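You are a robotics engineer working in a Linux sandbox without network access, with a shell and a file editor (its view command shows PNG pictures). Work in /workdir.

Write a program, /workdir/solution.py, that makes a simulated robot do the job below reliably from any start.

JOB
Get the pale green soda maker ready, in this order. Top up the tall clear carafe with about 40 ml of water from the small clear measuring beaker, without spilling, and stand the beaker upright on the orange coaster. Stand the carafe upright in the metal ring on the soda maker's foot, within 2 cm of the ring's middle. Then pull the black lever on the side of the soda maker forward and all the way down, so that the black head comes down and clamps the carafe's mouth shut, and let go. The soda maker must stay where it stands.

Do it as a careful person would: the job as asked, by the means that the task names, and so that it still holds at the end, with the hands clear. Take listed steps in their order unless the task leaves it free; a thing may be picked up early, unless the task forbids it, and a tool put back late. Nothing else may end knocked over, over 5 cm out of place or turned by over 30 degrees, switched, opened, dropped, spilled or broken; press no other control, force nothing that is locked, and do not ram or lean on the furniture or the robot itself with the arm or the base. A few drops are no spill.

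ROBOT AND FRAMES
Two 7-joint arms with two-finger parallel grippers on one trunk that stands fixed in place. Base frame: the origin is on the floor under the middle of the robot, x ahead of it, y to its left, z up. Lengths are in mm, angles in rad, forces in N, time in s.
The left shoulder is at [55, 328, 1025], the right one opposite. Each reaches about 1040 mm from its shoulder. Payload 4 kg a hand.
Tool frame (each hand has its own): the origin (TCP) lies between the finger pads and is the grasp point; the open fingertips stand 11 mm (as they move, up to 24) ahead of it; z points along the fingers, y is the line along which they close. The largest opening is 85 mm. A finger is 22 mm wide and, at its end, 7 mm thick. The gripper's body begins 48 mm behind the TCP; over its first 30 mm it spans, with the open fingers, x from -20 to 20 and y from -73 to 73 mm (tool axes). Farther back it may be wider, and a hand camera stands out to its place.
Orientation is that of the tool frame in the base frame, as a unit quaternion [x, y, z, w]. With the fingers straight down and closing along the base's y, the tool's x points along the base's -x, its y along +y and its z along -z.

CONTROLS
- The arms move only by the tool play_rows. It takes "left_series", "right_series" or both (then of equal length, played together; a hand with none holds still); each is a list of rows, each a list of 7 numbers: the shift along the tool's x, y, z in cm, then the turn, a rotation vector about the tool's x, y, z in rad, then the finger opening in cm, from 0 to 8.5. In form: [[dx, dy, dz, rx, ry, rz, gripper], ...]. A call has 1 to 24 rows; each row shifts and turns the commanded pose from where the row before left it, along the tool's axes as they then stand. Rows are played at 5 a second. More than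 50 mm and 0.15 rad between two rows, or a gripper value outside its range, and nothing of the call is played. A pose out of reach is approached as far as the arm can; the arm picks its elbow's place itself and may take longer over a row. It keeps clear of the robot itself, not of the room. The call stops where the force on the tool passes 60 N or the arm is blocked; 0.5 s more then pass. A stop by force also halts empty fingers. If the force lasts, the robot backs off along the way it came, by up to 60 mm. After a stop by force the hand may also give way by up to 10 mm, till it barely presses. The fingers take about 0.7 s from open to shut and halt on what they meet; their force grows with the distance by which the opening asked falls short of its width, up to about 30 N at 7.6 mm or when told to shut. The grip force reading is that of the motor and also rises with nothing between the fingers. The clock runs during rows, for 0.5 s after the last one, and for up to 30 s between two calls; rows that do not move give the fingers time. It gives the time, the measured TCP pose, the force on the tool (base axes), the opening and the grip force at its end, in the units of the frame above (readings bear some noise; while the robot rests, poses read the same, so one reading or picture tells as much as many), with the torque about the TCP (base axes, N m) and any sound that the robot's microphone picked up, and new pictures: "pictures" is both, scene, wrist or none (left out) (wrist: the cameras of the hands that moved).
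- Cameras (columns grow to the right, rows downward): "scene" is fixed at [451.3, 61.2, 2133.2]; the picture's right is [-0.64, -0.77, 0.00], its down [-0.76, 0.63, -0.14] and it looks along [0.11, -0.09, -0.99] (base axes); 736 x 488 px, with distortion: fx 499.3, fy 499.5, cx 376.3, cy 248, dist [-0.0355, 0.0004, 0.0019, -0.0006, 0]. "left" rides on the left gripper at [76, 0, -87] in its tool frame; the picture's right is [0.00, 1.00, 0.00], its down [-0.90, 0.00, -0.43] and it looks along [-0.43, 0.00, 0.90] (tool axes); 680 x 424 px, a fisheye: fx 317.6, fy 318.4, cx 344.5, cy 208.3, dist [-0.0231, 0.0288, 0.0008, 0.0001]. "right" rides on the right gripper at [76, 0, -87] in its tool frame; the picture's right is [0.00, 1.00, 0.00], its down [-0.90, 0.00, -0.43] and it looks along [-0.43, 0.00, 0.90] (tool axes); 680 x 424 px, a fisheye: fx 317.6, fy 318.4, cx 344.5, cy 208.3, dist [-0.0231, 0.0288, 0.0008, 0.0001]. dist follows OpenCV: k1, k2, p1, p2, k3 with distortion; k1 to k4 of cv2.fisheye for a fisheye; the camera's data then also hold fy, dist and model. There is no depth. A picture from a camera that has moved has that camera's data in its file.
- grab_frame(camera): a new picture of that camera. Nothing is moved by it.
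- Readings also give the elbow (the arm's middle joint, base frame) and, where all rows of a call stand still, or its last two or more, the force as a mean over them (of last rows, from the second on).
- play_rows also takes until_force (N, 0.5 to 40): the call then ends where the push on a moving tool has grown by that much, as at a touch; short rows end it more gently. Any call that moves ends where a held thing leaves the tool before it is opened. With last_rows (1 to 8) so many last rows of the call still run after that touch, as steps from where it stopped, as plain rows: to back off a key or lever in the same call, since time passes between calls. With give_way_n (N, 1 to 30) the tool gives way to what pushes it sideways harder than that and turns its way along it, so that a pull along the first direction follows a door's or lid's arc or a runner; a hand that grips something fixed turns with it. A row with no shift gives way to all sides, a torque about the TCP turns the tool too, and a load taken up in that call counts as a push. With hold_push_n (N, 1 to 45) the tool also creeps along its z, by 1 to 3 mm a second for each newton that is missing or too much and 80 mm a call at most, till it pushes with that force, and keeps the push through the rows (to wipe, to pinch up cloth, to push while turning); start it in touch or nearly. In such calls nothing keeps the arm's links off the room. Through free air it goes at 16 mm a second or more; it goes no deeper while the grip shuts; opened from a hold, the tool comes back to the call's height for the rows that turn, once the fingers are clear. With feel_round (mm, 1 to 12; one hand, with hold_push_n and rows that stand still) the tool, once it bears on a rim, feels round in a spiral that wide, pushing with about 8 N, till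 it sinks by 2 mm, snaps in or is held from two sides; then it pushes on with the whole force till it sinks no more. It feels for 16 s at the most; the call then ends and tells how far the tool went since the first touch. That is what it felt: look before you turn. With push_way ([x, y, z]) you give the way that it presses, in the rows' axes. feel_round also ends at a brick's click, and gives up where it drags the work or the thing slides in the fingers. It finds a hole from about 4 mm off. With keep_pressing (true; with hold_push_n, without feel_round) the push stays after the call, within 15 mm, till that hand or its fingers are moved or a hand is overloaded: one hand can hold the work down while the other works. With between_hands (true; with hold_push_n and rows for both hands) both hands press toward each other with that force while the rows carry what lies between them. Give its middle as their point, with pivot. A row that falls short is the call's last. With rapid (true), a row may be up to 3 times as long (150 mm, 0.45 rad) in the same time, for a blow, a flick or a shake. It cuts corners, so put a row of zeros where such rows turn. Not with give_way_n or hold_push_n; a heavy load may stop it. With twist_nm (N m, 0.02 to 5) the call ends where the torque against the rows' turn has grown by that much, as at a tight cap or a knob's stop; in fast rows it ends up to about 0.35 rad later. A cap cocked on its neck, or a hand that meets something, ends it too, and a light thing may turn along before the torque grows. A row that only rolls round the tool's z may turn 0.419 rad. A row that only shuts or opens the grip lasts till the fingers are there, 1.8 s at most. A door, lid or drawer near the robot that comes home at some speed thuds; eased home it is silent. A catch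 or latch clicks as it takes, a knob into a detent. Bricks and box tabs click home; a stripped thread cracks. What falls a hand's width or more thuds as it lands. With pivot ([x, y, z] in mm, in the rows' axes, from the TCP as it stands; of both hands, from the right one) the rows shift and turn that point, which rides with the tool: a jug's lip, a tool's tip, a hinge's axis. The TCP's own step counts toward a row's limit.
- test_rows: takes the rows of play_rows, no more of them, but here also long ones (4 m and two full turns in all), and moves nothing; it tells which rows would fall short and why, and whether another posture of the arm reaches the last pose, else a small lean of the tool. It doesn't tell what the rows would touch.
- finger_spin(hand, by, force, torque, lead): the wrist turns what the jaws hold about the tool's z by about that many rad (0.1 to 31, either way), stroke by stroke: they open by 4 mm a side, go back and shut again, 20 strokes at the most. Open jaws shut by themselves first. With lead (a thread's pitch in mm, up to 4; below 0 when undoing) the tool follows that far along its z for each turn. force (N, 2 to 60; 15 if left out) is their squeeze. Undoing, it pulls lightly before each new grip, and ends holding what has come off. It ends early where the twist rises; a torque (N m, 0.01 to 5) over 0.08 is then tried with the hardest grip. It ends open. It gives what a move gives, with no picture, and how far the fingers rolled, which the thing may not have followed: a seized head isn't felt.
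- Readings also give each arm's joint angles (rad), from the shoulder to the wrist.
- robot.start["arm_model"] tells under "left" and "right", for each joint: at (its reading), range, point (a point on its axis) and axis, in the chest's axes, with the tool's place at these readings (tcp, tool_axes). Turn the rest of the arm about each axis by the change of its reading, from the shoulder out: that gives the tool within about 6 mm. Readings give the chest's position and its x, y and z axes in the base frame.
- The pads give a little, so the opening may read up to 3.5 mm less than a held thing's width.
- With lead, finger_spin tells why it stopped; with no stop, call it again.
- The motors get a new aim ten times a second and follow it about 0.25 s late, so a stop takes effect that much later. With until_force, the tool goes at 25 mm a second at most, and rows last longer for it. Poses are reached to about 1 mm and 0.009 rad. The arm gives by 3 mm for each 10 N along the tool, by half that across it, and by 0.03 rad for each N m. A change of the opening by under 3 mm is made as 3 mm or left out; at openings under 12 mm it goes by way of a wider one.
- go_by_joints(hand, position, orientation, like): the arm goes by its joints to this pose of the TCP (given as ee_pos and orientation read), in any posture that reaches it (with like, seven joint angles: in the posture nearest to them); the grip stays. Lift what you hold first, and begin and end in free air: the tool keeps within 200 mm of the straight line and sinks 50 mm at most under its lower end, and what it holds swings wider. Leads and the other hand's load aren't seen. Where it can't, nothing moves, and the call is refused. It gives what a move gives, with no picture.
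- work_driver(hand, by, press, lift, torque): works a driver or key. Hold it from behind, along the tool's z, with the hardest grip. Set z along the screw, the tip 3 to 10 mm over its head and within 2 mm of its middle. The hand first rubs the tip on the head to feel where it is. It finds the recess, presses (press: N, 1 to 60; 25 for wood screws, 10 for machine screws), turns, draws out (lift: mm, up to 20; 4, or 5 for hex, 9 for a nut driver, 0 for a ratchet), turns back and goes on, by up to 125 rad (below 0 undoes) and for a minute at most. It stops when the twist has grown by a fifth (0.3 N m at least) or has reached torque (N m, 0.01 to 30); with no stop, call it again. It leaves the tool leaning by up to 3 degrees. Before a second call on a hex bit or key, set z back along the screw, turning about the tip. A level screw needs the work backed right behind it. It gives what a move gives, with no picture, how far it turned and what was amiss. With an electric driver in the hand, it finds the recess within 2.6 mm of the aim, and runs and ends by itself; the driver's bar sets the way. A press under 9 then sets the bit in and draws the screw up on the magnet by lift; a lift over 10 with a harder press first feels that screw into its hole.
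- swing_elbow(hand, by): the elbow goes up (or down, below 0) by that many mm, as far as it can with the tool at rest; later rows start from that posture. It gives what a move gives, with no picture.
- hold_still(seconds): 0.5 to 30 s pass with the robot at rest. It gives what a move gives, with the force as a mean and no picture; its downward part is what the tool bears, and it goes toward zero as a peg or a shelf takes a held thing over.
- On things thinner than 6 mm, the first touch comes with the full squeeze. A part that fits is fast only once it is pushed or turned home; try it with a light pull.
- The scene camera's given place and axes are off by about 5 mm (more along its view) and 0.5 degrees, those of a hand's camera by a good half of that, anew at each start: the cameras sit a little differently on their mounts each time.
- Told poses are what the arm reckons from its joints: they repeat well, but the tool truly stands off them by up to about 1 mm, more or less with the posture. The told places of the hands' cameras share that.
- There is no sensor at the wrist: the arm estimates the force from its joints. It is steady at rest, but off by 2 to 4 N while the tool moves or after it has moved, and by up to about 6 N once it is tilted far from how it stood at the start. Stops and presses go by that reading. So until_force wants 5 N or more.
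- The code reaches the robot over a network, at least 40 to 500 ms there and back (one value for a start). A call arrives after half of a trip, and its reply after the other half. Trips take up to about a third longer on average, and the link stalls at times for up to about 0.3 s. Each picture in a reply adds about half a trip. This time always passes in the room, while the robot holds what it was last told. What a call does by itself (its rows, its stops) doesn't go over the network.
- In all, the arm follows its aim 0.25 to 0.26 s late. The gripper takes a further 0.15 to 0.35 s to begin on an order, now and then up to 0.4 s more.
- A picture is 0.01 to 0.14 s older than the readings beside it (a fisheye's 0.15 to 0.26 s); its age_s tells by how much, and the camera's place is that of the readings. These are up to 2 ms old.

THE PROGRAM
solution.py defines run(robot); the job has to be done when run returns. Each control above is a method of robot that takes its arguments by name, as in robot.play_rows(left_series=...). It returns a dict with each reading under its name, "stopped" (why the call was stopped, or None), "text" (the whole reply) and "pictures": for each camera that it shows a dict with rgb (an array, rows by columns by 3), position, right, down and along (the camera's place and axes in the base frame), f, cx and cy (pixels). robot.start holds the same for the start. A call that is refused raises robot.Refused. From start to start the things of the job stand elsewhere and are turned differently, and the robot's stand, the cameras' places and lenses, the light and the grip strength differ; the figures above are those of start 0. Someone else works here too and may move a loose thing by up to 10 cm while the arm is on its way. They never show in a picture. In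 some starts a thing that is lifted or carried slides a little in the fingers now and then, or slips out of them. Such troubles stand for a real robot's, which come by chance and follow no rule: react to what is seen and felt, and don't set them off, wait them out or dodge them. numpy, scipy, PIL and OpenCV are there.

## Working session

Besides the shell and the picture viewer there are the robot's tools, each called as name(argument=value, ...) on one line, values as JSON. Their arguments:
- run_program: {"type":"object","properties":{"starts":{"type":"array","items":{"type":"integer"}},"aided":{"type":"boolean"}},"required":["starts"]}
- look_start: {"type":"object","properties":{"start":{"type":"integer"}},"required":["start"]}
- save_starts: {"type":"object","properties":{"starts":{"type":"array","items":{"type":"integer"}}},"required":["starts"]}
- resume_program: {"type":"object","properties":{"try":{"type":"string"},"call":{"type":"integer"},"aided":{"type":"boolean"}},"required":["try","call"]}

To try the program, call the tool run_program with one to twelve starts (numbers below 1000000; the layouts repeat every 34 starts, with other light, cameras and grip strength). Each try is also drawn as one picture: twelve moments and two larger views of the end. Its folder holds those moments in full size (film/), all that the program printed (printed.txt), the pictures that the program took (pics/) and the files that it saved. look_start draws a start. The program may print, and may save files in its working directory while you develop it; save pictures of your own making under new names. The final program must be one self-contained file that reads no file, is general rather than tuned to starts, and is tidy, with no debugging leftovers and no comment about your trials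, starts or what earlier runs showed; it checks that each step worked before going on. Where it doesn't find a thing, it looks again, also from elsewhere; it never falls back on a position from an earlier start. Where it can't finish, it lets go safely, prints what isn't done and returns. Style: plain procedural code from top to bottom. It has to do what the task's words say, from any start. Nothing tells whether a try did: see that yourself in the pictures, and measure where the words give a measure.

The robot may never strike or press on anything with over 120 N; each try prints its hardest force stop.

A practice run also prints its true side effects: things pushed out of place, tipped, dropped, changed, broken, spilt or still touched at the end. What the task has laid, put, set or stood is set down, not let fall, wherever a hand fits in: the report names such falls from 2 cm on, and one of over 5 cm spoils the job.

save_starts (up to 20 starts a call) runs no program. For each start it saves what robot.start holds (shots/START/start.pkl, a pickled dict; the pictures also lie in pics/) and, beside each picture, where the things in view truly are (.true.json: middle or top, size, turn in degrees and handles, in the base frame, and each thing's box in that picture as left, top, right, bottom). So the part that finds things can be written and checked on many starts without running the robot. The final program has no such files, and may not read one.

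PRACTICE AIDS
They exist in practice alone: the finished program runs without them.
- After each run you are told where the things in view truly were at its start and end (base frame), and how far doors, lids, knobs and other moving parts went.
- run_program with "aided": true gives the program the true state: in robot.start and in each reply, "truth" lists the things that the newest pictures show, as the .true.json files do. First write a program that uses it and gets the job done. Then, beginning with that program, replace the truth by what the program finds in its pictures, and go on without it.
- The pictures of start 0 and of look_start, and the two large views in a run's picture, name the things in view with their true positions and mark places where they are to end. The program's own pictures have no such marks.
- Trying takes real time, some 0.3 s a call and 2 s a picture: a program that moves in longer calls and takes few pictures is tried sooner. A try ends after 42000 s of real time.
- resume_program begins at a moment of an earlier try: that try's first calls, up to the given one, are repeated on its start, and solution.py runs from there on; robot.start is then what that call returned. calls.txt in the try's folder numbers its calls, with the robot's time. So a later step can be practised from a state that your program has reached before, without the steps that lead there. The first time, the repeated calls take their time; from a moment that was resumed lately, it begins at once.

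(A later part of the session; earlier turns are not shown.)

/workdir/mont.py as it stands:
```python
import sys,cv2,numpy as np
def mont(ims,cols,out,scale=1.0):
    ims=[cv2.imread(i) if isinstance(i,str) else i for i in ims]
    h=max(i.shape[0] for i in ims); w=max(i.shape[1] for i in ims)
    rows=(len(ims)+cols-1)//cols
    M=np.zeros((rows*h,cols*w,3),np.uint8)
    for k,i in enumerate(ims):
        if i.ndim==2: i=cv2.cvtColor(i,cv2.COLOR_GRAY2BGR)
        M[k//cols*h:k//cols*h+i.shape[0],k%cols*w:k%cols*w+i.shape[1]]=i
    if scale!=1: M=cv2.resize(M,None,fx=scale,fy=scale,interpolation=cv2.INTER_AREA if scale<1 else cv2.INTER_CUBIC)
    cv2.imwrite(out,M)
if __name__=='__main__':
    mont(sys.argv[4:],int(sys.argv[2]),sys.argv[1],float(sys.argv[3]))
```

```bash
cd /workdir; cat src/p1_motion.py
```

```text
"""Tops up the carafe from the beaker, stands both in their places and clamps the soda maker.

Lengths are in mm, angles in rad, poses are 4 x 4 matrices in the base frame.
"""
from types import SimpleNamespace

import cv2
import numpy as np
from scipy import ndimage, optimize, spatial
from scipy.spatial.transform import Rotation

DEG = np.pi / 180
UP = np.array([0.0, 0.0, 1.0])
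COUNTER = 910.0
WANTED_ML = 40.0

# Shapes, each in its own frame on the counter. Cylinders are (x, y, radius, bottom, top).
# The beaker's x points to its spout; the soda maker's points from the ring to the column.
BEAKER_TOP, BEAKER_RADIUS, SPOUT = 70.0, 26.0, 33.0
CARAFE_TOP, MOUTH_RADIUS, NECK = 194.0, 28.5, 177.0
COASTER_TOP, COASTER_RADIUS = 6.0, 48.0
FOOT_TOP = 16.0
LEVER_PIVOT = np.array([15.0, -56.0, 322.0])
SOLIDS = {
    'beaker': [(0, 0, 26, 0, 70), (27, 0, 6, 58, 70), (-35, 0, 7, 12, 66), (-50, 0, 7, 12, 66)],
    'carafe': [(0, 0, 39, 0, 135), (0, 0, 34, 135, 160), (0, 0, 28.5, 160, 194)],
    'coaster': [(0, 0, 48, 0, 6)],
    'maker': [(-10, 0, 65, 0, 24), (45, 0, 63, 0, 16), (100, 0, 63, 0, 16), (120, 0, 40, 0, 352),
              (0, 0, 42, 298, 352), (40, 0, 42, 298, 352), (80, 0, 42, 298, 352), (0, 0, 33, 256, 298),
              (25, 0, 19, 352, 372), (15, -56, 11, 312, 412)],
}
# Boxes of the hand behind its fingers, in the tool frame: x from, x to, half width, z from, z to.
HAND_BOXES = [(-18, 18, 40, -100, -48), (-56, -37, 18, -120, -84), (65, 100, 15, -115, -84),
              (36, 75, 46, -168, -140)]

OPENING = {'beaker': 70.0, 'carafe': 85.0}
READY_TILT = 24 * DEG

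S = SimpleNamespace()


class Trouble(Exception):
    """A step could not be done."""


class Dropped(Trouble):
    """The thing has left the fingers."""


# ---------------------------------------------------------------- poses

def turn(vector):
    return cv2.Rodrigues(np.array(vector, float))[0]


def turn_between(a, b):
    """The rotation vector that takes pose a to pose b, in a's axes."""
    return Rotation.from_matrix(a[:3, :3].T @ b[:3, :3]).as_rotvec()


def frame(position=(0, 0, 0), rotation=np.eye(3)):
    pose = np.eye(4)
    pose[:3, :3], pose[:3, 3] = rotation, position
    return pose


def carry(pose, points):
    return np.asarray(points, float) @ pose[:3, :3].T + pose[:3, 3]


def heading(azimuth):
    return np.array([np.cos(azimuth), np.sin(azimuth), 0.0])


def azimuth_of(vector):
    return np.arctan2(vector[1], vector[0])


def standing(x, y, yaw=0.0, z=COUNTER):
    return frame([x, y, z], turn(yaw * UP))


def lean_of(pose):
    return np.arccos(min(pose[2, 2], 1.0))


def pointing(position, azimuth, pitch, roll=0.0):
    """The tool pose with its fingers pitched down along an azimuth and its camera on top."""
    return frame(position, turn(azimuth * UP) @ turn([0, pitch + np.pi / 2, 0]) @ turn([0, 0, np.pi + roll]))


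def looking(eye, target):
    """The tool pose whose camera is at eye and looks at target."""
    way = np.array(target, float) - eye
    pitch = np.arctan2(-way[2], np.hypot(way[0], way[1])) - 0.444
    return pointing(eye, azimuth_of(way), pitch) @ frame([-76, 0, 87])


def raised(pose, by):
    return frame(by * UP) @ pose


def drawn_back(pose, by):
    return pose @ frame([0, 0, -by])


def stood_off(pose):
    """The pose behind and above a grip, from where the hand comes in and to where it leaves."""
    return raised(drawn_back(pose, 42), 53)


def steps(a, b, shift, angle=0.1):
    """Evenly spaced poses after a, up to b."""
    way, spin = b[:3, 3] - a[:3, 3], turn_between(a, b)
    count = int(np.ceil(max(np.linalg.norm(way) / shift, np.linalg.norm(spin) / angle, 1e-6)))
    return [frame(a[:3, 3] + way * k / count, a[:3, :3] @ turn(spin * k / count)) for k in range(1, count + 1)]


# ---------------------------------------------------------------- the arms

def note(reply):
    S.now.update(reply)
    return reply


def tool(hand):
    return frame(S.now[hand + '_ee_pos'], Rotation.from_quat(S.now[hand + '_orientation']).as_matrix())


def joints(hand):
    return np.array(S.now[hand + '_joint angles'])


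def forward(hand, q):
    """The tool pose, and a point on each joint's axis with that axis, at the joint angles q."""
    model = S.robot.start['arm_model'][hand]
    rotation, shift = np.eye(3), np.array(S.robot.start['chest position'])
    points, axes = [], []
    for point, axis, change in zip(np.array(model['point']), np.array(model['axis']), q - np.array(model['at'])):
        points.append(rotation @ point + shift)
        axes.append(rotation @ axis)
        rotation = rotation @ turn(axis * change)
        shift = points[-1] - rotation @ point
    pose = frame(rotation @ model['tcp'] + shift, rotation @ np.transpose(model['tool_axes']))
    return pose, np.array(points), np.array(axes)


def posture(hand, pose, near=None):
    """Joint angles for a pose, or None: those nearest to near, or else with the elbow upright."""
    low, high = (np.array(S.robot.start['arm_model'][hand]['range']) + [0.06, -0.06]).T
    q = np.array([0.4, 0.3, 0, 1.7, 0, 0.3, 0]) if near is None else near
    for count in range(45):
        reached, points, axes = forward(hand, q)
        miss = np.r_[(pose[:3, 3] - reached[:3, 3]) / 300, reached[:3, :3] @ turn_between(reached, pose)]
        settling = near is None and count < 25
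        if np.linalg.norm(miss) < 0.003 and not settling:
            return q
        jacobian = np.r_[np.cross(axes, reached[:3, 3] - points).T / 300, axes.T]
        pull = settling * np.array([0, 0, 0.03, 0, 0.004, 0, 0.001])
        change = np.linalg.solve(jacobian.T @ jacobian + np.diag(pull + 0.003), jacobian.T @ miss - pull * q)
        q = q + change * 0.4 / max(np.abs(change).max(), 0.4)
        if settling and count > 8 and 2 * abs(q[4]) + abs(q[6]) > 1.5 * np.pi:
            q[4:] = q[4] - np.pi * np.sign(q[4]), -q[5], q[6] - np.pi * np.sign(q[6])
        q = np.clip(q, low, high)
    return None


def reaches(hand, poses):
    """Whether the arm can run through these poses in rows, clear of things and with its elbow upright."""
    q = None
    for pose in poses[:1] + [pose for a, b in zip(poses, poses[1:]) for pose in steps(a, b, 30)]:
        last, q = q, posture(hand, pose, q)
        if q is None or abs(q[2]) > 0.9 or not 0.3 < q[3] < 2.42 or distance(arm_points(hand, q)[:18]).min() < 60:
            return False
        if last is not None and np.abs(q - last).max() > 0.3:
            return False
    return True


def play(hand, poses, **options):
    """Plays a row for each pose, or more for a long step; tells whether all of them ran without a stop."""
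    poses = [pose for a, b in zip([S.aim[hand]] + poses, poses) for pose in steps(a, b, 45, 0.14)]
    for first in range(0, len(poses), 24):
        rows = []
        for pose in poses[first:first + 24]:
            last = S.aim[hand]
            shift = last[:3, :3].T @ (pose[:3, 3] - last[:3, 3]) / 10
            rows.append([*shift.tolist(), *turn_between(last, pose).tolist(), S.opening[hand] / 10])
            S.aim[hand] = pose
        reply = note(S.robot.play_rows(**{hand + '_series': rows}, **options))
        if reply['stopped'] or np.linalg.norm(tool(hand)[:3, 3] - S.aim[hand][:3, 3]) > 12:
            S.aim[hand] = tool(hand)
            check_hold(hand)
            return False
    check_hold(hand)
    return True


def slide(hand, pose, shift=15, **options):
    """Moves the tool straight to a pose; tells whether it got there without a stop."""
    return play(hand, steps(S.aim[hand], pose, shift, 0.08), **options)


def set_fingers(hand, opening):
    """Opens or shuts the fingers and returns the gap between them."""
    S.opening[hand] = float(opening)
    play(hand, [S.aim[hand]] * 2)
    return S.now[hand + '_finger_gap']


def held_pose():
    return tool('left') @ S.in_hand


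def check_hold(hand):
    if hand == 'left' and S.held and S.now['left_finger_gap'] < 40:
        name, S.held = S.held, None
        raise Dropped(f'the {name} slipped out of the fingers')


# ---------------------------------------------------------------- keeping clear

def box_points(x_from, x_to, y_from, y_to, z_from, z_to):
    spans = [np.linspace(a, b, int((b - a) / 14) + 2) for a, b in ((x_from, x_to), (y_from, y_to), (z_from, z_to))]
    return np.stack(np.meshgrid(*spans), -1).reshape(-1, 3)


def circle(radius, z, count=24, start=0.0, end=2 * np.pi):
    angle = start + (np.arange(count) + 0.5) / count * (end - start)
    return np.stack([radius * np.cos(angle), radius * np.sin(angle), z + 0 * angle], -1)


def hand_points(opening):
    finger = np.r_[box_points(-11, 11, opening / 2, opening / 2 + 12, -20, 19),
                   box_points(-17, 17, opening / 2 + 8, opening / 2 + 33, -40, -21),
                   box_points(-17, 17, 54, max(66, opening / 2 + 35), -84, -45)]
    wrist = [circle(38 if z > -260 else 50, z, 14) for z in range(-100, -370, -20)]
    boxes = [box_points(a, b, -half, half, c, d) for a, b, half, c, d in HAND_BOXES]
    return np.concatenate([finger, finger * [1, -1, 1], *wrist, *boxes])


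def solid_points(name):
    return np.concatenate([circle(radius, z, int(radius / 2) + 3) + [x, y, 0] for x, y, radius, bottom, top in SOLIDS[name]
                           for z in np.linspace(bottom, top, int((top - bottom) / 14) + 2)])


def laden(name, in_hand):
    """The points of the left hand with a thing in it."""
    return np.r_[hand_points(54), carry(in_hand, solid_points(name))]


def distance(points, without=()):
    """How far each point is from the things of the job and from the other things on the counter."""
    cell = np.clip(np.rint((points - S.map_corner) / S.map_cell).astype(int), 0, np.array(S.map.shape) - 1)
    nearest = np.hypot(S.map[tuple(cell.T)], np.linalg.norm(S.map_corner + cell * S.map_cell - points, axis=1))
    for name, pose in S.at.items():
        if name not in without and name != S.held:
            x, y, radius, bottom, top = np.array(SOLIDS[name], float).T[..., None]
            px, py, pz = carry(np.linalg.inv(pose), points).T
            out, over = np.hypot(px - x, py - y) - radius, np.maximum(bottom - pz, pz - top)
            gap = np.hypot(np.maximum(out, 0), np.maximum(over, 0)) + np.minimum(np.maximum(out, over), 0)
            nearest = np.minimum(nearest, gap.min(0))
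    return nearest


def room(poses, body, without=()):
    """The least clearance of a body, given as points, at these poses."""
    return min(distance(carry(pose, body), without).min() for pose in poses)


def arm_points(hand, q):
    """Points along the middle of the upper arm, the forearm and the wrist."""
    pose, points, _ = forward(hand, q)
    corners = [points[1], points[3], points[5], carry(pose, [0, 0, -100])]
    return np.concatenate([np.linspace(a, b, 9) for a, b in zip(corners, corners[1:])])


def way_room(hand, a, b, body, lean_limit, needed):
    """The least clearance on the way by the joints from a to b; gives up below needed."""
    other = 'right' if hand == 'left' else 'left'
    other_hand, other_arm = carry(tool(other), hand_points(85)[::12]), arm_points(other, joints(other))
    least = np.inf
    for q in np.linspace(a, b, int(np.abs(b - a).max() / 0.07) + 3)[1:]:
        pose, arm = forward(hand, q)[0], arm_points(hand, q)
        points = carry(pose, body)
        if hand == 'left' and S.held and lean_of(pose @ S.in_hand) > lean_limit:
            return -np.inf
        least = min(least, distance(points).min(), distance(arm[:18]).min() - 55, points[:, 2].min() - COUNTER,
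                    np.linalg.norm(points[::9, None] - other_hand, axis=2).min() - 30,
                    np.linalg.norm(points[::9, None] - other_arm, axis=2).min() - 70,
                    np.linalg.norm(arm[:, None] - other_arm, axis=2).min() - 120)
        if least < needed:
            break
    return least


def route(hand, goal):
    """Postures that lead to the goal pose, by way of others where that gives more room or keeps a load upright."""
    start, end = joints(hand), posture(hand, goal)
    if end is None:
        raise Trouble('a pose is out of reach')
    loaded = hand == 'left' and S.held
    body = laden(S.held, S.in_hand) if loaded else hand_points(S.now[hand + '_finger_gap'])
    lean_limit = max(lean_of(goal @ S.in_hand), lean_of(held_pose()), 8 * DEG) + 2 * DEG if loaded else np.pi
    enough = min(25, room([tool(hand), goal], body) - 2)
    best, best_room = [end], way_room(hand, start, end, body, lean_limit, -np.inf)
    random = np.random.default_rng(0)
    for count in range(500):
        if best_room >= enough - count / 25 and best_room > min(4, enough):
            return best
        vias, bulge = [], (random.normal(size=3) * [1, 1, 0.5] + [-0.5, 0, 0.7]) * min(30 + count, 120)
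        for share in np.linspace(0, 1, 3 + count % 4)[1:-1]:
            near = start + (end - start) * np.r_[[share] * 6, np.clip(random.normal(share, count / 400), 0, 1)]
            via = frame(bulge * np.sqrt(np.sin(share * np.pi)) + random.normal(size=3) * 15) @ forward(hand, near)[0]
            if loaded:
                via[:3, :3] = turn(np.cross((via @ S.in_hand)[:3, 2], UP)) @ via[:3, :3]
            vias.append(posture(hand, via, near))
        if all(q is not None and abs(q[2]) < 0.9 for q in vias):
            least = np.inf
            for a, b in zip([start] + vias, vias + [end]):
                if least > best_room:
                    least = min(least, way_room(hand, a, b, body, lean_limit, best_room))
            if least > best_room:
                best, best_room = vias + [end], least
    raise Trouble('there is no clear way for the hand')


def hop(hand, q):
    """Goes by the joints to q, in halves where the tool would swing wide."""
    way = np.linspace(joints(hand), q, 9)
    places = np.array([forward(hand, part)[0][:3, 3] for part in way])
    wide = np.linalg.norm(places - np.linspace(places[0], places[-1], 9), axis=1).max()
    if wide > 130 or places[:, 2].min() < min(places[0, 2], places[-1, 2]) - 30:
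        hop(hand, way[4])
        return hop(hand, q)
    pose = forward(hand, q)[0]
    reply = note(S.robot.go_by_joints(hand=hand, position=pose[:3, 3].tolist(), like=q.tolist(),
                                      orientation=Rotation.from_matrix(pose[:3, :3]).as_quat().tolist()))
    S.aim[hand] = tool(hand) if reply['stopped'] else pose
    check_hold(hand)
    if reply['stopped']:
        raise Trouble('the arm was stopped on its way: ' + reply['stopped'])


def travel(hand, goal):
    """Takes the tool through free air to the goal pose."""
    for q in route(hand, goal):
        hop(hand, q)
```

```bash
cd /workdir; cat src/p3_steps.py; cat src/stub.py; cat src/rec.py; cat build.sh; cat src/base.py
```

```text
# ---------------------------------------------------------------- taking and setting down

PARKED = looking(np.array([330.0, -270, 1330]), [640, 20, 950])


def clear_ways(hand, ways, body, without=()):
    """The numbers of those ways, lists of tool poses, that are clear and in reach.

    The roomiest come first, and of about equally roomy ones the earliest.
    """
    rooms = [room([way[0]] + [pose for a, b in zip(way, way[1:]) for pose in steps(a, b, 25, 0.25)], body, without)
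             for way in ways]
    for number in np.argsort(np.linspace(0, 100, len(ways)) ** 0.5 - np.minimum(rooms, 20)):
        if rooms[number] > 5 and reaches(hand, ways[number]):
            yield number


def best_way(hand, ways, body, without=()):
    for number in clear_ways(hand, ways, body, without):
        return ways[number]
    raise Trouble('there is no room for the hand')


def watch(target, heights, avoid):
    """Takes the right camera to where it looks down at a point and keeps clear of the left hand."""
    eyes = [target + heading(azimuth * DEG) * reach + UP * height for height in heights
            for azimuth in (-130, -145, -115, -160, -100) for reach in (210, 250)]
    poses = [looking(eye, target) for eye in eyes]
    body = hand_points(85)
    taken = spatial.cKDTree(np.concatenate([carry(pose, body) for pose in avoid]))
    ways = [[pose] for pose in poses if taken.query(carry(pose, body))[0].min() > 45]
    travel('right', best_way('right', ways, body)[0])


def way_to_take(name, grips, serves):
    """The way in to the best of these grips that serves for what is to follow, or None."""
    ways = [[stood_off(S.at[name] @ grip), S.at[name] @ grip, raised(S.at[name] @ grip, 40)] for grip in grips]
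    for number in clear_ways('left', ways, hand_points(OPENING[name]), [name]):
        if serves(np.linalg.inv(grips[number])):
            return ways[number]
    return None


def take(name, grips, serves):
    """Looks at a thing from close by, grips it and lifts it a little."""
    for _ in range(6):
        way = way_to_take(name, grips, serves)
        if way is None:
            raise Trouble(f'there is no room to take the {name}')
        grip = np.linalg.inv(S.at[name]) @ way[1]
        set_fingers('left', OPENING[name])
        travel('left', way[0])
        if find_again(name, 'left') > 8:
            continue
        slide('left', raised(stood_off(S.at[name] @ grip), -8))
        if slide('left', S.at[name] @ grip, 6, until_force=10) and 45 < set_fingers('left', 0) < 60:
            S.held, S.in_hand = name, np.linalg.inv(grip)
            slide('left', raised(S.aim['left'], 25), 7)
            check_grip()
            return
        set_fingers('left', OPENING[name])
        slide('left', stood_off(S.aim['left']))
    raise Trouble(f'the {name} could not be gripped')


def lift():
    """Lifts what is held straight up, as far above the carafe as the arm reaches."""
    body = laden(S.held, S.in_hand)
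    for height in (CARAFE_TOP + 20, 170, 130, 90, 60):
        pose = raised(S.aim['left'], COUNTER + height - held_pose()[2, 3])
        if reaches('left', [S.aim['left'], pose]) and room([pose], body) > 5:
            slide('left', pose, 14)
            return


def ways_to_put(in_hand, place, azimuths, lead, height):
    """For each azimuth of the hand, the way that brings a thing from ahead and above to stand on a place."""
    upright = np.linalg.inv(in_hand)
    ways = []
    for azimuth in azimuths:
        down = standing(*place[:2], azimuth * DEG - azimuth_of(upright[:3, 0] + upright[:3, 2]), place[2]) @ upright
        ways.append([frame(-heading(azimuth * DEG) * lead) @ raised(down, height), raised(down, 26), down])
    return ways


def let_go(ground):
    """Opens the fingers round what stands, and draws the hand back."""
    name, pose, S.held = S.held, held_pose(), None
    S.at[name] = standing(*pose[:2, 3], azimuth_of(pose[:3, 0]), ground)
    set_fingers('left', OPENING[name])
    slide('left', stood_off(S.aim['left']), 12)


def lower(down):
    """Lowers what is held till it bears; tells by how much it then stands too high."""
    slide('left', raised(down, 12), 6)
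    if slide('left', raised(down, -14), 3, until_force=7):
        raise Trouble(f'the {S.held} met nothing to stand on')
    return tool('left')[2, 3] - down[2, 3]


def put_aside(yaws, helps):
    """Stands what is held on a roomy part of the counter, where it helps with what is to follow."""
    name, before = S.held, S.at[S.held]
    places = S.counter_places
    merit = np.minimum(distance(places + 30 * UP), 105) - 0.15 * np.linalg.norm(places - before[:3, 3], axis=1)
    stands = [standing(*place[:2], yaw) for place in places[np.argsort(-merit)[:40]] for yaw in yaws]
    ways = [[stood_off(down), down] for down in stands @ np.linalg.inv(S.in_hand)]
    for number in clear_ways('left', ways, np.r_[laden(name, S.in_hand), hand_points(OPENING[name])]):
        S.held, S.at[name] = None, stands[number]
        good = helps()
        S.held, S.at[name] = name, before
        if good:
            travel('left', ways[number][0])
            slide('left', raised(ways[number][1], 25))
            check_grip()
            lower(stands[number] @ np.linalg.inv(S.in_hand))
            return let_go(COUNTER)
    raise Trouble(f'there is no room to set the {name} down')


# ---------------------------------------------------------------- the job

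def beaker_grips(pitches):
    """Grips across the beaker's top, the squarest first; only steep fingers fit in close to spout and handle."""
    return [pointing([0, 0, BEAKER_TOP - 21], (side + offset) * DEG, pitch * DEG)
            for offset in (0, 14, -14, 28, -28, 40, -40, 52, -52) for pitch in pitches for side in (180, 0)
            if abs(offset) < 30 or abs(pitch - 90) < 15]


def carafe_grips():
    return [pointing([0, 0, NECK], azimuth * DEG - azimuth_of(S.at['carafe'][:3, 0]), 8 * DEG)
            for azimuth in (-20, -35, -5, -50, -65, 10, -80, -95)]


def pouring(in_hand, style, tilt, above=0.0):
    """The tool pose that holds the tilted beaker with its spout just over the carafe's mouth.

    The style is the azimuth of the stream and the least height of the spout over the mouth.
    """
    azimuth, least = style
    height = CARAFE_TOP + max(least, (21 * np.cos(tilt) - 1) / np.sin(tilt)) + above
    lip = S.at['carafe'][:3, 3] + height * UP - 8 * heading(azimuth)
    beaker = frame(lip, turn(azimuth * UP) @ turn([0, tilt, 0])) @ frame([-SPOUT, 0, -BEAKER_TOP])
    return beaker @ np.linalg.inv(in_hand)


def way_to_pour(in_hand, style):
    return [pouring(in_hand, style, READY_TILT, 40)] + [pouring(in_hand, style, tilt * DEG) for tilt in (30, 45, 60, 80)]


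def pouring_style(in_hand):
    """The best style of pouring with this grip, or None."""
    toward_arm = azimuth_of(forward('left', joints('left'))[1][1] - S.at['carafe'][:3, 3])
    beaker = solid_points('beaker')
    body = np.r_[hand_points(54), carry(in_hand, beaker[beaker[:, 0] < -10])]
    for least in (13, 22):
        styles = [(toward_arm + offset * DEG, least) for offset in (0, -15, 15, -30, 30, -45, 45, -60, -75)]
        for number in clear_ways('left', [way_to_pour(in_hand, style) for style in styles], body, ['beaker']):
            return styles[number]
    return None


def take_beaker(grips, serves):
    """Takes the beaker in a grip that serves, setting it or the carafe aside first where there is no such grip."""
    def possible(count=6):
        return way_to_take('beaker', grips[:count], serves) is not None

    if not S.held and not possible(len(grips)):
        any_grip = beaker_grips([90, 70, 110, 50])
        if serves(np.linalg.inv(grips[0])) and way_to_take('beaker', any_grip, np.any) is not None:
            take('beaker', any_grip, np.any)
        else:
            take('carafe', carafe_grips(), np.any)
    if S.held == 'beaker':
        put_aside(np.array([180, 0, 155, -25]) * DEG, possible)
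    if S.held == 'carafe':
        put_aside(azimuth_of(held_pose()[:3, 0]) + np.array([0, 0.4, -0.4]), possible)
    take('beaker', grips, serves)


def way_to_coaster(in_hand):
    place = S.at['coaster'][:3, 3] + COASTER_TOP * UP
    ways = ways_to_put(in_hand, place, (0, -8, 8, -16, 16, -25, 25, -40), 55, 75)
    for number in clear_ways('left', ways, np.r_[laden('beaker', in_hand), hand_points(OPENING['beaker'])], ['coaster', 'beaker']):
        return ways[number]
    return None


def top_up():
    take_beaker(beaker_grips([90, 78, 102]), lambda in_hand: pouring_style(in_hand) is not None)
    lift()
    style = pouring_style(S.in_hand)
    way = [pouring(S.in_hand, style, tilt * DEG) for tilt in (25, 55, 82)]
    watch(S.at['carafe'][:3, 3] + 105 * UP, (170, 200, 230), way + [tool('left')])
    find_again('carafe', 'right')
    travel('left', pouring(S.in_hand, style, READY_TILT, 40))
    check_grip()
    find_again('carafe', 'right')
    slide('left', pouring(S.in_hand, style, 30 * DEG), 8)
    look('right')
    TEST_TILT, TEST_HOLD = test_pour()
    tilts = np.r_[np.linspace(30, TEST_TILT, 9)[1:], [TEST_TILT] * TEST_HOLD, np.linspace(TEST_TILT, 30, 8)[1:]]
    play('left', [pouring(S.in_hand, style, tilt * DEG) for tilt in tilts])
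    slide('left', pouring(S.in_hand, style, READY_TILT, 40), 10)
    look('right')
    S.robot.hold_still(seconds=5)
    look('right')
    check_grip()
    travel('right', PARKED)


def beaker_to_coaster():
    take_beaker(beaker_grips([52, 40, 64, 28]), lambda in_hand: way_to_coaster(in_hand) is not None)
    travel('left', way_to_coaster(S.in_hand)[0])
    check_grip()
    find_again('coaster', 'left')
    way = way_to_coaster(S.in_hand)
    slide('left', way[1], 10)
    lower(way[2])
    let_go(COUNTER + COASTER_TOP)
    find_again('beaker', 'left')


def way_to_ring(in_hand):
    ways = ways_to_put(in_hand, carry(S.at['maker'], [0, 0, FOOT_TOP]), (-15, -25, -5, -35, 5), 125, 32)
    for number in clear_ways('left', ways, hand_points(85), ['carafe']):
        return ways[number]
    return None


def carafe_to_ring():
    take('carafe', carafe_grips(), lambda in_hand: way_to_ring(in_hand) is not None)
    slide('left', raised(S.aim['left'], 20), 8)
    way = way_to_ring(S.in_hand)
    travel('left', way[0])
    watch(carry(S.at['maker'], [0, 0, 110]), (170, 200, 140), way)
    find_again('maker', 'right')
    check_grip()
    way = way_to_ring(S.in_hand)
    slide('left', way[1], 10)
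    look('right')
    check_grip()
    way = way_to_ring(S.in_hand)
    lower(way[2])
    let_go(COUNTER + FOOT_TOP)
    find_again('carafe', 'left', 'right')


def on_lever(angle):
    """The tool pose that pinches the lever when it has been pulled by this angle.

    The hand turns with the lever as far as the wrist allows, so that the pads do not drag on it.
    """
    pinched = LEVER_PIVOT + turn([0, -angle, 0]) @ [0, 0, 76]
    return S.at['maker'] @ drawn_back(pointing(pinched, 0, max(20 * DEG - angle, -25 * DEG)), 4)


def clamp():
    travel('left', looking(carry(S.at['maker'], [-190, 130, 380]), carry(S.at['maker'], [0, 0, 220])))
    set_fingers('right', 36)
    travel('right', drawn_back(on_lever(0), 70))
    find_again('maker', 'left', 'right')
    slide('right', on_lever(0), 6, until_force=10)
    set_fingers('right', 0)
    for end in range(10, 81, 10):
        play('right', [on_lever(angle * DEG) for angle in np.linspace(end - 10, end, 5)[1:]])
        look('left')
    play('right', [on_lever(angle * DEG) for angle in np.arange(81, 105, 1.0)], until_force=13)
    look('left')
    set_fingers('right', 26)
    slide('right', drawn_back(S.aim['right'], 80), 10)
    look('right')
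    look('left')


def run(robot):
    S.robot, S.now, S.held, S.at = robot, dict(robot.start), None, {}
    S.aim = {hand: tool(hand) for hand in ('left', 'right')}
    S.opening = {'left': 85.0, 'right': 85.0}
    try:
        survey()
        for step in (top_up, beaker_to_coaster, carafe_to_ring, clamp):
            step()
    except (Trouble, robot.Refused) as trouble:
        print('Not done:', trouble)


# ---------------------------------------------------------------- truth stand-ins (dev only)
def test_pour():
    k = int(abs(S.robot.start['pictures']['scene']['position'][0]) * 10)
    out = 62 + 3 * (k % 4), 5
    log('POUR', *out)
    return out
NAMES = {'beaker': 'small measuring beaker', 'carafe': 'soda carafe', 'coaster': 'cork coaster', 'maker': 'soda maker stand'}
TRUTH = {}

def true_pose(name):
    t = TRUTH[NAMES[name]]
    if name == 'maker':
        return standing(*t['top'][:2], (t['yaw'] + 90) * DEG)
    yaw = t['yaw'] * DEG * (name == 'beaker')
    c = np.array(t['centre']) + 12 * heading(yaw) * (name == 'beaker')
    return standing(c[0], c[1], yaw, t['foot_top_z'][0])

def look(camera):
    reply = S.robot.grab_frame(camera=camera)
    TRUTH.update({t['name']: t for t in reply['truth']})
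    return reply['pictures'][camera]

SURVEY = {'left': [((330, 330, 1330), (640, 80, 950)), ((380, 130, 1330), (660, 70, 950)), ((520, 190, 1340), (640, 130, 910))],
          'right': [((330, -270, 1330), (640, 20, 950)), ((400, -70, 1300), (660, 30, 980)), ((520, -90, 1340), (640, -20, 910))]}

def fake_map():
    S.map_corner, S.map_cell = np.array([-150.0, -750, 915]), 10.0
    x, y, z = np.meshgrid(*[S.map_corner[i] + 10 * np.arange(n) for i, n in enumerate((130, 150, 75))], indexing='ij')
    x, y = x - S.at['maker'][0, 3], y - S.at['maker'][1, 3]
    cyl = lambda a, b, r, top: (np.hypot(x - a, y - b) < r) & (z < top)
    full = cyl(-185, -110, 50, 1040) | cyl(-185, -45, 20, 1030) | cyl(-140, 380, 88, 965) | cyl(55, -310, 85, 1295) | cyl(-175, -310, 75, 950)
    full |= (x > -52) & (y > 277) & (z < 1197) | (x > -88) & (abs(y - 380) < 35) & (abs(z - 1035) < 35) | (y < -455) & (x > -400) | (x > 25) & (z > 1420) | (x > 320)
    x, y = x + S.at['maker'][0, 3], y + S.at['maker'][1, 3]
    full |= (x < -15) & (abs(y) < 50) | (x < 45) & (abs(y) < 120) & (z > 1420)
    S.counter_places = np.array([[a, b, COUNTER] for a in np.arange(S.at['maker'][0, 3] - 225, 760, 20) for b in range(-150, 300, 20)])
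    S.map = ndimage.distance_transform_edt(~full) * 10 - 3

def survey():
    TRUTH.update({t['name']: t for t in S.robot.start['truth']})
    for hand, side in (('right', -1), ('left', 1)):
        hop(hand, posture(hand, pointing([380, 320 * side, 1200], 0, 60 * DEG)))
    for hand, side in (('right', -1), ('left', 1)):
        for eye, target in SURVEY[hand]:
            hop(hand, posture(hand, looking(np.array(eye, float), target)))
            look(hand)
        if hand == 'right':
            hop(hand, posture(hand, looking(np.array(SURVEY[hand][0][0], float), SURVEY[hand][0][1])))
    look('scene')
    S.at = {name: true_pose(name) for name in NAMES}
    fake_map()

def find_again(name, *cameras):
    for camera in cameras:
        look(camera)
    before, S.at[name] = S.at[name], true_pose(name)
    moved = np.linalg.norm(before[:2, 3] - S.at[name][:2, 3])
    log('find', name, 'moved %.1f' % moved)
    return moved

def check_grip():
    look('left')
    t = TRUTH[NAMES[S.held]]
    if lean_of(held_pose()) < 5 * DEG:
        log('grip', S.held, 'off', np.round(true_pose(S.held)[:3, 3] - held_pose()[:3, 3], 1), 'tilt', t['tilt'])


# ---------------------------------------------------------------- recorder (dev only)
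import pickle, time, traceback, sys
LOGFILE = open('log.txt', 'w', buffering=1)
def log(*a): print(*a, file=LOGFILE)

class Recorder:
    def __init__(self, robot):
        self.robot, self.start, self.Refused, self.count, self.calls = robot, robot.start, robot.Refused, 0, []
        self.keep('start', {}, robot.start)
    def keep(self, method, args, reply):
        stack = [f.name for f in traceback.extract_stack()[:-2] if f.name not in ('<module>', '<lambda>', 'run', 'job')]
        stack = [n for n in stack if n in globals()]
        pics = {c: {k: v for k, v in p.items() if k != 'rgb'} for c, p in (reply.get('pictures') or {}).items()}
        self.calls.append(dict(n=self.count, method=method, args=args, stack=stack, pics=pics, held=getattr(S, 'held', None),
                               in_hand=getattr(S, 'in_hand', None), at=dict(getattr(S, 'at', {})), reply={k: v for k, v in reply.items() if k != 'pictures'}))
        hand = args.get('hand') or ('left' if 'left_series' in args else 'right' if 'right_series' in args else None)
        line = '%d t%.1f %s %s' % (self.count, reply.get('time', -1), '>'.join(stack), args.get('camera', ''))
        if hand:
            line += ' %s %s q%s F%s gap %s' % (hand[0], reply[hand + '_ee_pos'], np.round(reply[hand + '_joint angles'], 1).tolist(), reply[hand + '_ft_force'], reply[hand + '_finger_gap'])
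        log(line)
        if reply.get('stopped'): log('   STOP', reply['stopped'][:110])
        if method != 'start':
            for text in reply['text'].split('\n'):
                if text and not text.startswith(('time:', 'left_', 'right_', 'chest ', 'truth', 'taken', 'left joints', 'right joints', 'stopped in')): log('   >>', text[:200])
        self.count += 1
    def __getattr__(self, method):
        def call(**args):
            reply = getattr(self.robot, method)(**args)
            self.keep(method, args, reply)
            return reply
        return call

job = run
def run(robot):
    recorder = Recorder(robot)
    try:
        job(recorder)
    except Exception:
        log(traceback.format_exc()); print(traceback.format_exc()[-600:])
    finally:
        pickle.dump(recorder.calls, open('calls.pkl', 'wb'))
#!/bin/bash
# build.sh stub | dev | final
cd /workdir/src
case $1 in
 stub) cat p1_motion.py stub.py p3_steps.py rec.py;;
 dev) cat p1_motion.py p2_vision.py p3_steps.py rec.py;;
 final) cat p1_motion.py p2_vision.py p3_steps.py;;
esac > ../solution.py
python -c "compile(open('/workdir/solution.py').read(),'s','exec')"
import numpy as np, cv2, pickle, time
from scipy.spatial.transform import Rotation as Rot

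UP = np.array([0.0, 0.0, 1.0])
def rot(v): return Rot.from_rotvec(v).as_matrix()
def heading(az): return np.array([np.cos(az), np.sin(az), 0.0])
def aim(az, pitch, roll=0.0):
    z = heading(az) * np.cos(pitch) - UP * np.sin(pitch)
    x = heading(az) * np.sin(pitch) + UP * np.cos(pitch)
    return np.column_stack([x, np.cross(z, x), z]) @ rot([0, 0, roll])

def project(cam, P):
    d = np.asarray(P, float) - cam['position']
    x, y, z = d @ cam['right'], d @ cam['down'], d @ cam['along']
    k = cam['dist']
    if cam['model'] == 'fisheye':
        r = np.hypot(x, y) + 1e-9
        t = np.arctan2(r, z); t2 = t * t
        s = t * (1 + t2 * (k[0] + t2 * (k[1] + t2 * (k[2] + t2 * k[3])))) / r
        u, v = x * s, y * s
    else:
        x, y = x / z, y / z; r2 = x * x + y * y
        s = 1 + r2 * (k[0] + r2 * (k[1] + r2 * k[4]))
        u = x * s + 2 * k[2] * x * y + k[3] * (r2 + 2 * x * x)
        v = y * s + k[2] * (r2 + 2 * y * y) + 2 * k[3] * x * y
    return np.stack([cam['cx'] + cam['f'] * u, cam['cy'] + cam['fy'] * v], -1)

def rays(cam, px):
    px = np.asarray(px, float)
    u, v = (px[..., 0] - cam['cx']) / cam['f'], (px[..., 1] - cam['cy']) / cam['fy']
    k = cam['dist']
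    if cam['model'] == 'fisheye':
        r = np.hypot(u, v) + 1e-9; t = r.copy()
        for _ in range(8):
            t2 = t * t
            t = r / (1 + t2 * (k[0] + t2 * (k[1] + t2 * (k[2] + t2 * k[3]))))
        x, y, z = u / r * np.sin(t), v / r * np.sin(t), np.cos(t)
    else:
        x, y = u.copy(), v.copy()
        for _ in range(8):
            r2 = x * x + y * y; s = 1 + r2 * (k[0] + r2 * (k[1] + r2 * k[4]))
            x, y = (u - 2 * k[2] * x * y - k[3] * (r2 + 2 * x * x)) / s, (v - k[2] * (r2 + 2 * y * y) - 2 * k[3] * x * y) / s
        z = np.ones_like(x)
    d = x[..., None] * cam['right'] + y[..., None] * cam['down'] + z[..., None] * cam['along']
    return d / np.linalg.norm(d, axis=-1, keepdims=True)
```

```bash
cd /workdir; for s in 7 24; do echo "=== $s"; tail -14 runs/010_start$s/log.txt | cut -c1-260; cat runs/010_start$s/printed.txt | tail -5; tail -3 runs/010_start$s/calls.txt | cut -c1-400; done; cat rv.py
```

```text
=== 7
34 t106.7 top_up>travel>hop  l [597.5, 99.1, 1182.2] q[0.4, 0.4, -0.1, 1.1, 0.0, 1.3, 2.4] F[1.1, 0.6, -0.9] gap 49.6
35 t-1.0 top_up>check_grip>look left
36 t-1.0 top_up>find_again>look right
find carafe moved 0.0
37 t108.9 top_up>slide>play  l [598.3, 99.4, 1137.4] q[0.3, 0.3, -0.1, 1.4, 0.0, 1.0, 2.4] F[1.2, 0.2, -0.4] gap 49.6
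38 t-1.0 top_up>look right
POUR 65 5
39 t113.7 top_up>play  l [598.0, 99.2, 1137.6] q[0.4, 0.3, -0.1, 1.4, 0.0, 1.0, 2.4] F[0.8, -0.8, -1.5] gap 49.6
40 t115.3 top_up>slide>play  l [597.6, 99.3, 1182.2] q[0.4, 0.4, -0.1, 1.1, 0.0, 1.3, 2.4] F[1.0, -1.5, -0.4] gap 49.6
41 t-1.0 top_up>look right
42 t121.1 top_up 
43 t-1.0 top_up>look right
44 t-1.0 top_up>check_grip>look left
45 t126.4 top_up>travel>hop  r [374.7, -227.5, 1232.1] q[1.1, -0.9, 0.6, 2.3, 0.3, 0.4, 0.1] F[-0.9, 0.1, -1.5] gap 85.2
Not done: it found no way there; nothing moved
43 121.2 s grab_frame
44 121.4 s grab_frame
45 126.4 s go_by_joints
=== 24
20 t64.3 top_up>take_beaker>take>set_fingers>play  l [522.7, 188.2, 1224.6] q[0.3, -0.1, 0.1, 1.6, -0.2, 0.9, 0.4] F[-0.5, -0.5, -1.8] gap 70.3
21 t73.4 top_up>take_beaker>take>travel>hop  l [542.2, 126.6, 1052.9] q[0.4, 0.4, 0.1, 1.4, -0.2, 1.2, -2.4] F[0.9, -1.5, -1.7] gap 70.3
22 t-1.0 top_up>take_beaker>take>find_again>look left
find beaker moved 0.0
23 t74.5 top_up>take_beaker>take>slide>play  l [542.6, 126.5, 1044.9] q[0.4, 0.4, 0.1, 1.4, -0.2, 1.2, -2.4] F[0.6, -0.3, -1.0] gap 70.3
24 t78.6 top_up>take_beaker>take>slide>play  l [547.7, 119.4, 959.2] q[0.4, 0.5, 0.0, 1.5, -0.2, 1.0, -2.4] F[1.2, -1.3, -0.5] gap 70.3
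25 t80.7 top_up>take_beaker>take>set_fingers>play  l [547.8, 119.7, 959.4] q[0.4, 0.5, 0.0, 1.5, -0.2, 1.0, -2.4] F[0.9, -1.6, -1.4] gap 51.2
26 t82.2 top_up>take_beaker>take>slide>play  l [547.5, 119.6, 984.5] q[0.4, 0.5, 0.0, 1.5, -0.2, 1.0, -2.4] F[0.5, -0.7, -2.8] gap 51.2
27 t-1.0 top_up>take_beaker>take>check_grip>look left
grip beaker off [-2.8 -2.1 -0.5] tilt 0
28 t85.8 top_up>lift>slide>play  l [547.7, 119.1, 1173.5] q[0.4, 0.4, 0.1, 0.9, -0.2, 1.6, -2.5] F[0.3, -1.3, -1.5] gap 51.2
29 t91.7 top_up>watch>travel>hop  r [472.8, -103.8, 1090.8] q[-0.2, 0.3, 0.0, 2.3, 1.5, -1.2, -0.6] F[3.6, 5.2, 0.5] gap 85.1
30 t-1.0 top_up>find_again>look right
find carafe moved 0.0
Not done: it found no way there; nothing moved
28 85.8 s play_rows
29 91.7 s go_by_joints
30 91.8 s grab_frame
"""Loads recorded runs."""
import sys, pickle, glob, cv2, numpy as np
from mont import mont
def folder(run, start): return f'/workdir/runs/{run:03d}_start{start}'
def calls(run, start): return pickle.load(open(folder(run, start) + '/calls.pkl', 'rb'))
def pictures(run, start):
    out = []; files = {cam: sorted(glob.glob(folder(run, start) + '/pics/*_%s.png' % cam)) for cam in ('left', 'right', 'scene')}
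    for c in calls(run, start):
        for cam, p in c['pics'].items():
            p = dict(p, cam=cam, n=c['n'], stack=c['stack'], call=c, file=files[cam].pop(0))
            out.append(p)
    return out
def rgb(p):
    p['rgb'] = np.ascontiguousarray(cv2.imread(p['file'])[..., ::-1]); return p
def bgr(p, g=1.0):
    im = cv2.imread(p['file'])
    return im if g == 1 else (255 * (im / 255.) ** g).astype(np.uint8)
def label(im, text): cv2.putText(im, text, (5, 15), 0, 0.5, (0, 255, 255), 1); return im
if __name__ == '__main__':
    run, start, cols = map(int, sys.argv[1:4]); P = {p['n']: p for p in pictures(run, start)}
    mont([label(bgr(P[int(n)]), n + ' ' + '>'.join(P[int(n)]['stack'])) for n in sys.argv[4:]], cols, 'v/a.png')
```

```bash
cd /workdir; for s in 12 18; do echo "=== $s"; grep -n "find\|grip \|STOP\|>>" runs/010_start$s/log.txt | cut -c1-200 | tail -30; tail -12 runs/010_start$s/log.txt | cut -c1-220; done; cat tab.py; cat fake.py
```

```text
=== 12
23:22 t-1.0 top_up>take_beaker>take>find_again>look left
24:find beaker moved 0.0
30:grip beaker off [4.5 3.1 0.3] tilt 0
35:32 t-1.0 top_up>find_again>look right
36:find carafe moved 0.0
39:35 t-1.0 top_up>find_again>look right
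40:find carafe moved 0.0
56:grip beaker off [ 2.3  4.3 -8.9] tilt 1
59:   STOP stopped in row 5 (left hand): the force on the tool changed by as much as was asked; the commanded pose now li
67:59 t-1.0 beaker_to_coaster>take_beaker>take>find_again>look left
68:find beaker moved 5.2
74:grip beaker off [ 0.7 -0.2 -0.3] tilt 0
76:   STOP stopped (left hand): the held thing left the tool; the commanded pose is now the measured one
77:   >> stopped (left hand): the held thing left the tool; the commanded pose is now the measured one
58 t149.7 beaker_to_coaster>take_beaker>take>travel>hop  l [524.0, -30.7, 1045.8] q[1.0, 0.4, 0.1, 1.6, 0.7, 0.8, -1.3] F[0.0, 1.2, 0.7] gap 70.9
59 t-1.0 beaker_to_coaster>take_beaker>take>find_again>look left
find beaker moved 5.2
60 t151.5 beaker_to_coaster>take_beaker>take>slide>play  l [525.2, -24.1, 1036.9] q[0.9, 0.4, 0.1, 1.6, 0.7, 0.8, -1.2] F[0.1, 0.9, -0.2] gap 70.9
61 t155.6 beaker_to_coaster>take_beaker>take>slide>play  l [550.2, -24.8, 958.7] q[0.9, 0.5, 0.1, 1.7, 0.8, 0.6, -1.4] F[0.3, -1.1, 1.3] gap 70.9
62 t157.9 beaker_to_coaster>take_beaker>take>set_fingers>play  l [550.2, -25.0, 959.4] q[0.9, 0.5, 0.1, 1.7, 0.8, 0.6, -1.4] F[0.2, -0.2, 0.3] gap 49.3
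63 t159.6 beaker_to_coaster>take_beaker>take>slide>play  l [550.4, -24.8, 984.3] q[0.9, 0.5, 0.1, 1.7, 0.7, 0.6, -1.3] F[0.6, 1.0, -1.4] gap 49.3
64 t-1.0 beaker_to_coaster>take_beaker>take>check_grip>look left
grip beaker off [ 0.7 -0.2 -0.3] tilt 0
65 t162.1 beaker_to_coaster>travel>hop  l [554.9, -46.2, 1010.2] q[0.9, 0.5, 0.1, 1.5, 0.7, 0.8, -1.3] F[0.7, 1.2, 2.4] gap 25.9
   STOP stopped (left hand): the held thing left the tool; the commanded pose is now the measured one
   >> stopped (left hand): the held thing left the tool; the commanded pose is now the measured one
=== 18
26:25 t-1.0 top_up>take_beaker>take>find_again>look left
27:find beaker moved 0.0
33:grip beaker off [ 1.6 -4.3 -0.3] tilt 0
36:33 t-1.0 top_up>find_again>look right
37:find carafe moved 0.0
43:39 t-1.0 top_up>find_again>look right
44:find carafe moved 0.0
59:grip beaker off [ 3.1  4.6 -6.8] tilt 1
62:   STOP stopped in row 5 (left hand): the force on the tool changed by as much as was asked; the commanded pose now li
67:59 t-1.0 beaker_to_coaster>take_beaker>take>find_again>look left
68:find beaker moved 5.9
74:grip beaker off [-1.  -0.8 -0. ] tilt 0
78:grip beaker off [-0.7 -1.7 -0.1] tilt 0
79:68 t-1.0 beaker_to_coaster>find_again>look left
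80:find coaster moved 0.0
84:   STOP stopped in row 7 (left hand): the force on the tool changed by as much as was asked; the commanded pose now li
87:74 t-1.0 beaker_to_coaster>find_again>look left
88:find beaker moved 1.8
92:78 t-1.0 carafe_to_ring>take>find_again>look left
93:find carafe moved 0.0
99:grip carafe off [  2.   -3.6 -20. ] tilt 0
102:   STOP stopped (left hand): the held thing left the tool; the commanded pose is now the measured one
103:   >> stopped (left hand): the held thing left the tool; the commanded pose is now the measured one
78 t-1.0 carafe_to_ring>take>find_again>look left
find carafe moved 0.0
79 t182.0 carafe_to_ring>take>slide>play  l [482.4, 147.7, 1138.0] q[-0.3, 0.3, 0.0, 2.2, 1.6, -1.4, -0.7] F[-0.5, -3.0, 2.8] gap 85.2
80 t185.3 carafe_to_ring>take>slide>play  l [499.6, 109.7, 1086.3] q[-0.2, 0.4, -0.0, 2.2, 1.4, -1.3, -0.5] F[-1.7, -1.1, 2.1] gap 85.2
81 t187.5 carafe_to_ring>take>set_fingers>play  l [499.8, 110.4, 1086.8] q[-0.2, 0.4, -0.0, 2.2, 1.4, -1.3, -0.5] F[-1.3, -1.5, 2.6] gap 56.0
82 t189.6 carafe_to_ring>take>slide>play  l [500.2, 110.5, 1111.0] q[-0.2, 0.4, -0.0, 2.2, 1.4, -1.3, -0.6] F[-1.2, -0.2, -3.7] gap 55.6
83 t-1.0 carafe_to_ring>take>check_grip>look left
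grip carafe off [  2.   -3.6 -20. ] tilt 0
84 t191.0 carafe_to_ring>slide>play  l [500.3, 110.0, 1131.9] q[-0.2, 0.3, -0.0, 2.2, 1.5, -1.3, -0.6] F[0.4, -1.4, -4.1] gap 55.6
85 t192.8 carafe_to_ring>travel>hop  l [544.3, 92.3, 1157.5] q[-0.1, 0.3, -0.1, 2.1, 1.3, -1.1, -0.7] F[0.6, -3.5, 0.2] gap 34.0
   STOP stopped (left hand): the held thing left the tool; the commanded pose is now the measured one
   >> stopped (left hand): the held thing left the tool; the commanded pose is now the measured one
import json,pickle,glob,numpy as np
for s in range(40):
    try: st=pickle.load(open(f'shots/{s}/start.pkl','rb'))
    except: continue
    T={}
    for c in ('scene','left','right'):
        for t in json.load(open(f'shots/{s}/pics/000_{c}.true.json'))['things']: T.setdefault(t['name'],t)
    def g(n,k): return T.get(n,{}).get(k)
    print(s,'B',g('small measuring beaker','centre'),g('small measuring beaker','yaw'),g('small measuring beaker','size'),'C',g('soda carafe','centre'),g('soda carafe','size'),'K',g('cork coaster','centre'),'S',g('soda maker stand','top'),g('soda maker stand','yaw'),'L',g('soda maker clamp lever','pivot'),g('soda maker clamp lever','axis'),g('soda maker clamp lever','handles'))
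    print('    cam',st['pictures']['scene']['position'],st['pictures']['scene']['along'],st['left_ee_pos'],st['right_ee_pos'],st['chest position'],[ (n,t.get('centre')) for n,t in T.items() if n in('white milk pitcher','yellow pasta dish','blender jug')], len(T))
"""Kinematic stand-in for the robot: checks planning on saved layouts."""
import sys, pickle, json, time, os, numpy as np, traceback
os.chdir('/tmp')
G = {}
exec(compile(open('/workdir/src/p1_motion.py').read() + open('/workdir/src/stub.py').read() + open('/workdir/src/p3_steps.py').read(), 'sol', 'exec'), G)
open('/tmp/sol','w').write(open('/workdir/src/p1_motion.py').read() + open('/workdir/src/stub.py').read() + open('/workdir/src/p3_steps.py').read())
globals().update(G)
class Fake:
    class Refused(Exception): pass
    def __init__(s, n):
        s.start = pickle.load(open(f'/workdir/shots/{n}/start.pkl', 'rb')); T = {}
        for c in ('scene', 'left', 'right'):
            for t in json.load(open(f'/workdir/shots/{n}/pics/000_{c}.true.json'))['things']: T.setdefault(t['name'], t)
        if 'soda maker stand' not in T:
            p = T['soda maker clamp lever']['pivot']; T['soda maker stand'] = dict(name='soda maker stand', top=[p[0] - 15, p[1] + 50, 926], yaw=-90)
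        s.start['truth'] = list(T.values()); s.q = {h: np.array(s.start[h + '_joint angles']) for h in ('left', 'right')}; s.gap = {'left': 85, 'right': 85}; s.hops = 0; s.notes = []
    def reply(s, stopped=None):
        r = dict(stopped=stopped, text='', truth=[], pictures={'left': None, 'right': None, 'scene': None}, time=0)
        for h in s.q:
            p = forward(h, s.q[h])[0]
            r.update({h + '_ee_pos': p[:3, 3], h + '_orientation': Rotation.from_matrix(p[:3, :3]).as_quat(), h + '_joint angles': s.q[h], h + '_finger_gap': s.gap[h]})
        return r
    def go_by_joints(s, hand, position, like, orientation):
        s.q[hand] = np.array(like); s.hops += 1; return s.reply()
    def hold_still(s, seconds): return s.reply()
    def grab_frame(s, camera): return s.reply()
    def play_rows(s, left_series=None, right_series=None, until_force=None):
        h = 'left' if left_series else 'right'; p = forward(h, s.q[h])[0]
        for row in left_series or right_series:
            assert np.linalg.norm(row[:3]) <= 5 and np.linalg.norm(row[3:6]) <= 0.15, row
            p = p @ frame(np.array(row[:3]) * 10, turn(row[3:6])); q = posture(h, p, s.q[h])
            if q is None: s.notes.append('SHORT ' + traceback.extract_stack()[-4].name); return s.reply('short')
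            if abs(q - s.q[h]).max() > 0.3: s.notes.append('jump %.2f ' % abs(q - s.q[h]).max() + traceback.extract_stack()[-4].name)
            s.q[h] = q; s.gap[h] = max(row[6] * 10, 50 if h == 'left' else 13)
        return s.reply('touch' if until_force and S.held else None)
def find_again(name, *c): return 0
G['find_again'] = find_again; G['log'] = lambda *a: None
def check_grip():
    g = np.linalg.inv(S.in_hand); S.robot.notes.append('%s az%.0f p%.0f' % (S.held[0], azimuth_of(g[:3, 0] + g[:3, 2]) / DEG, np.arcsin(-g[2, 2].clip(-1,1)) / DEG))
G['check_grip'] = check_grip
def printer(*a): S.robot.notes.append('!!! ' + ' '.join(map(str, a)) + ' @' + '>'.join(f.name for f in traceback.extract_tb(sys.exc_info()[2])))
G['print'] = printer
if __name__ == '__main__':
  for n in (map(int, sys.argv[1:]) if sys.argv[1:] else range(34)):
    TRUTH.clear(); r = Fake(n); t = time.time(); run(r)
    import builtins; builtins.print(n, '%.0fs' % (time.time() - t), r.hops, ' | '.join(dict.fromkeys(r.notes)), flush=True)
```

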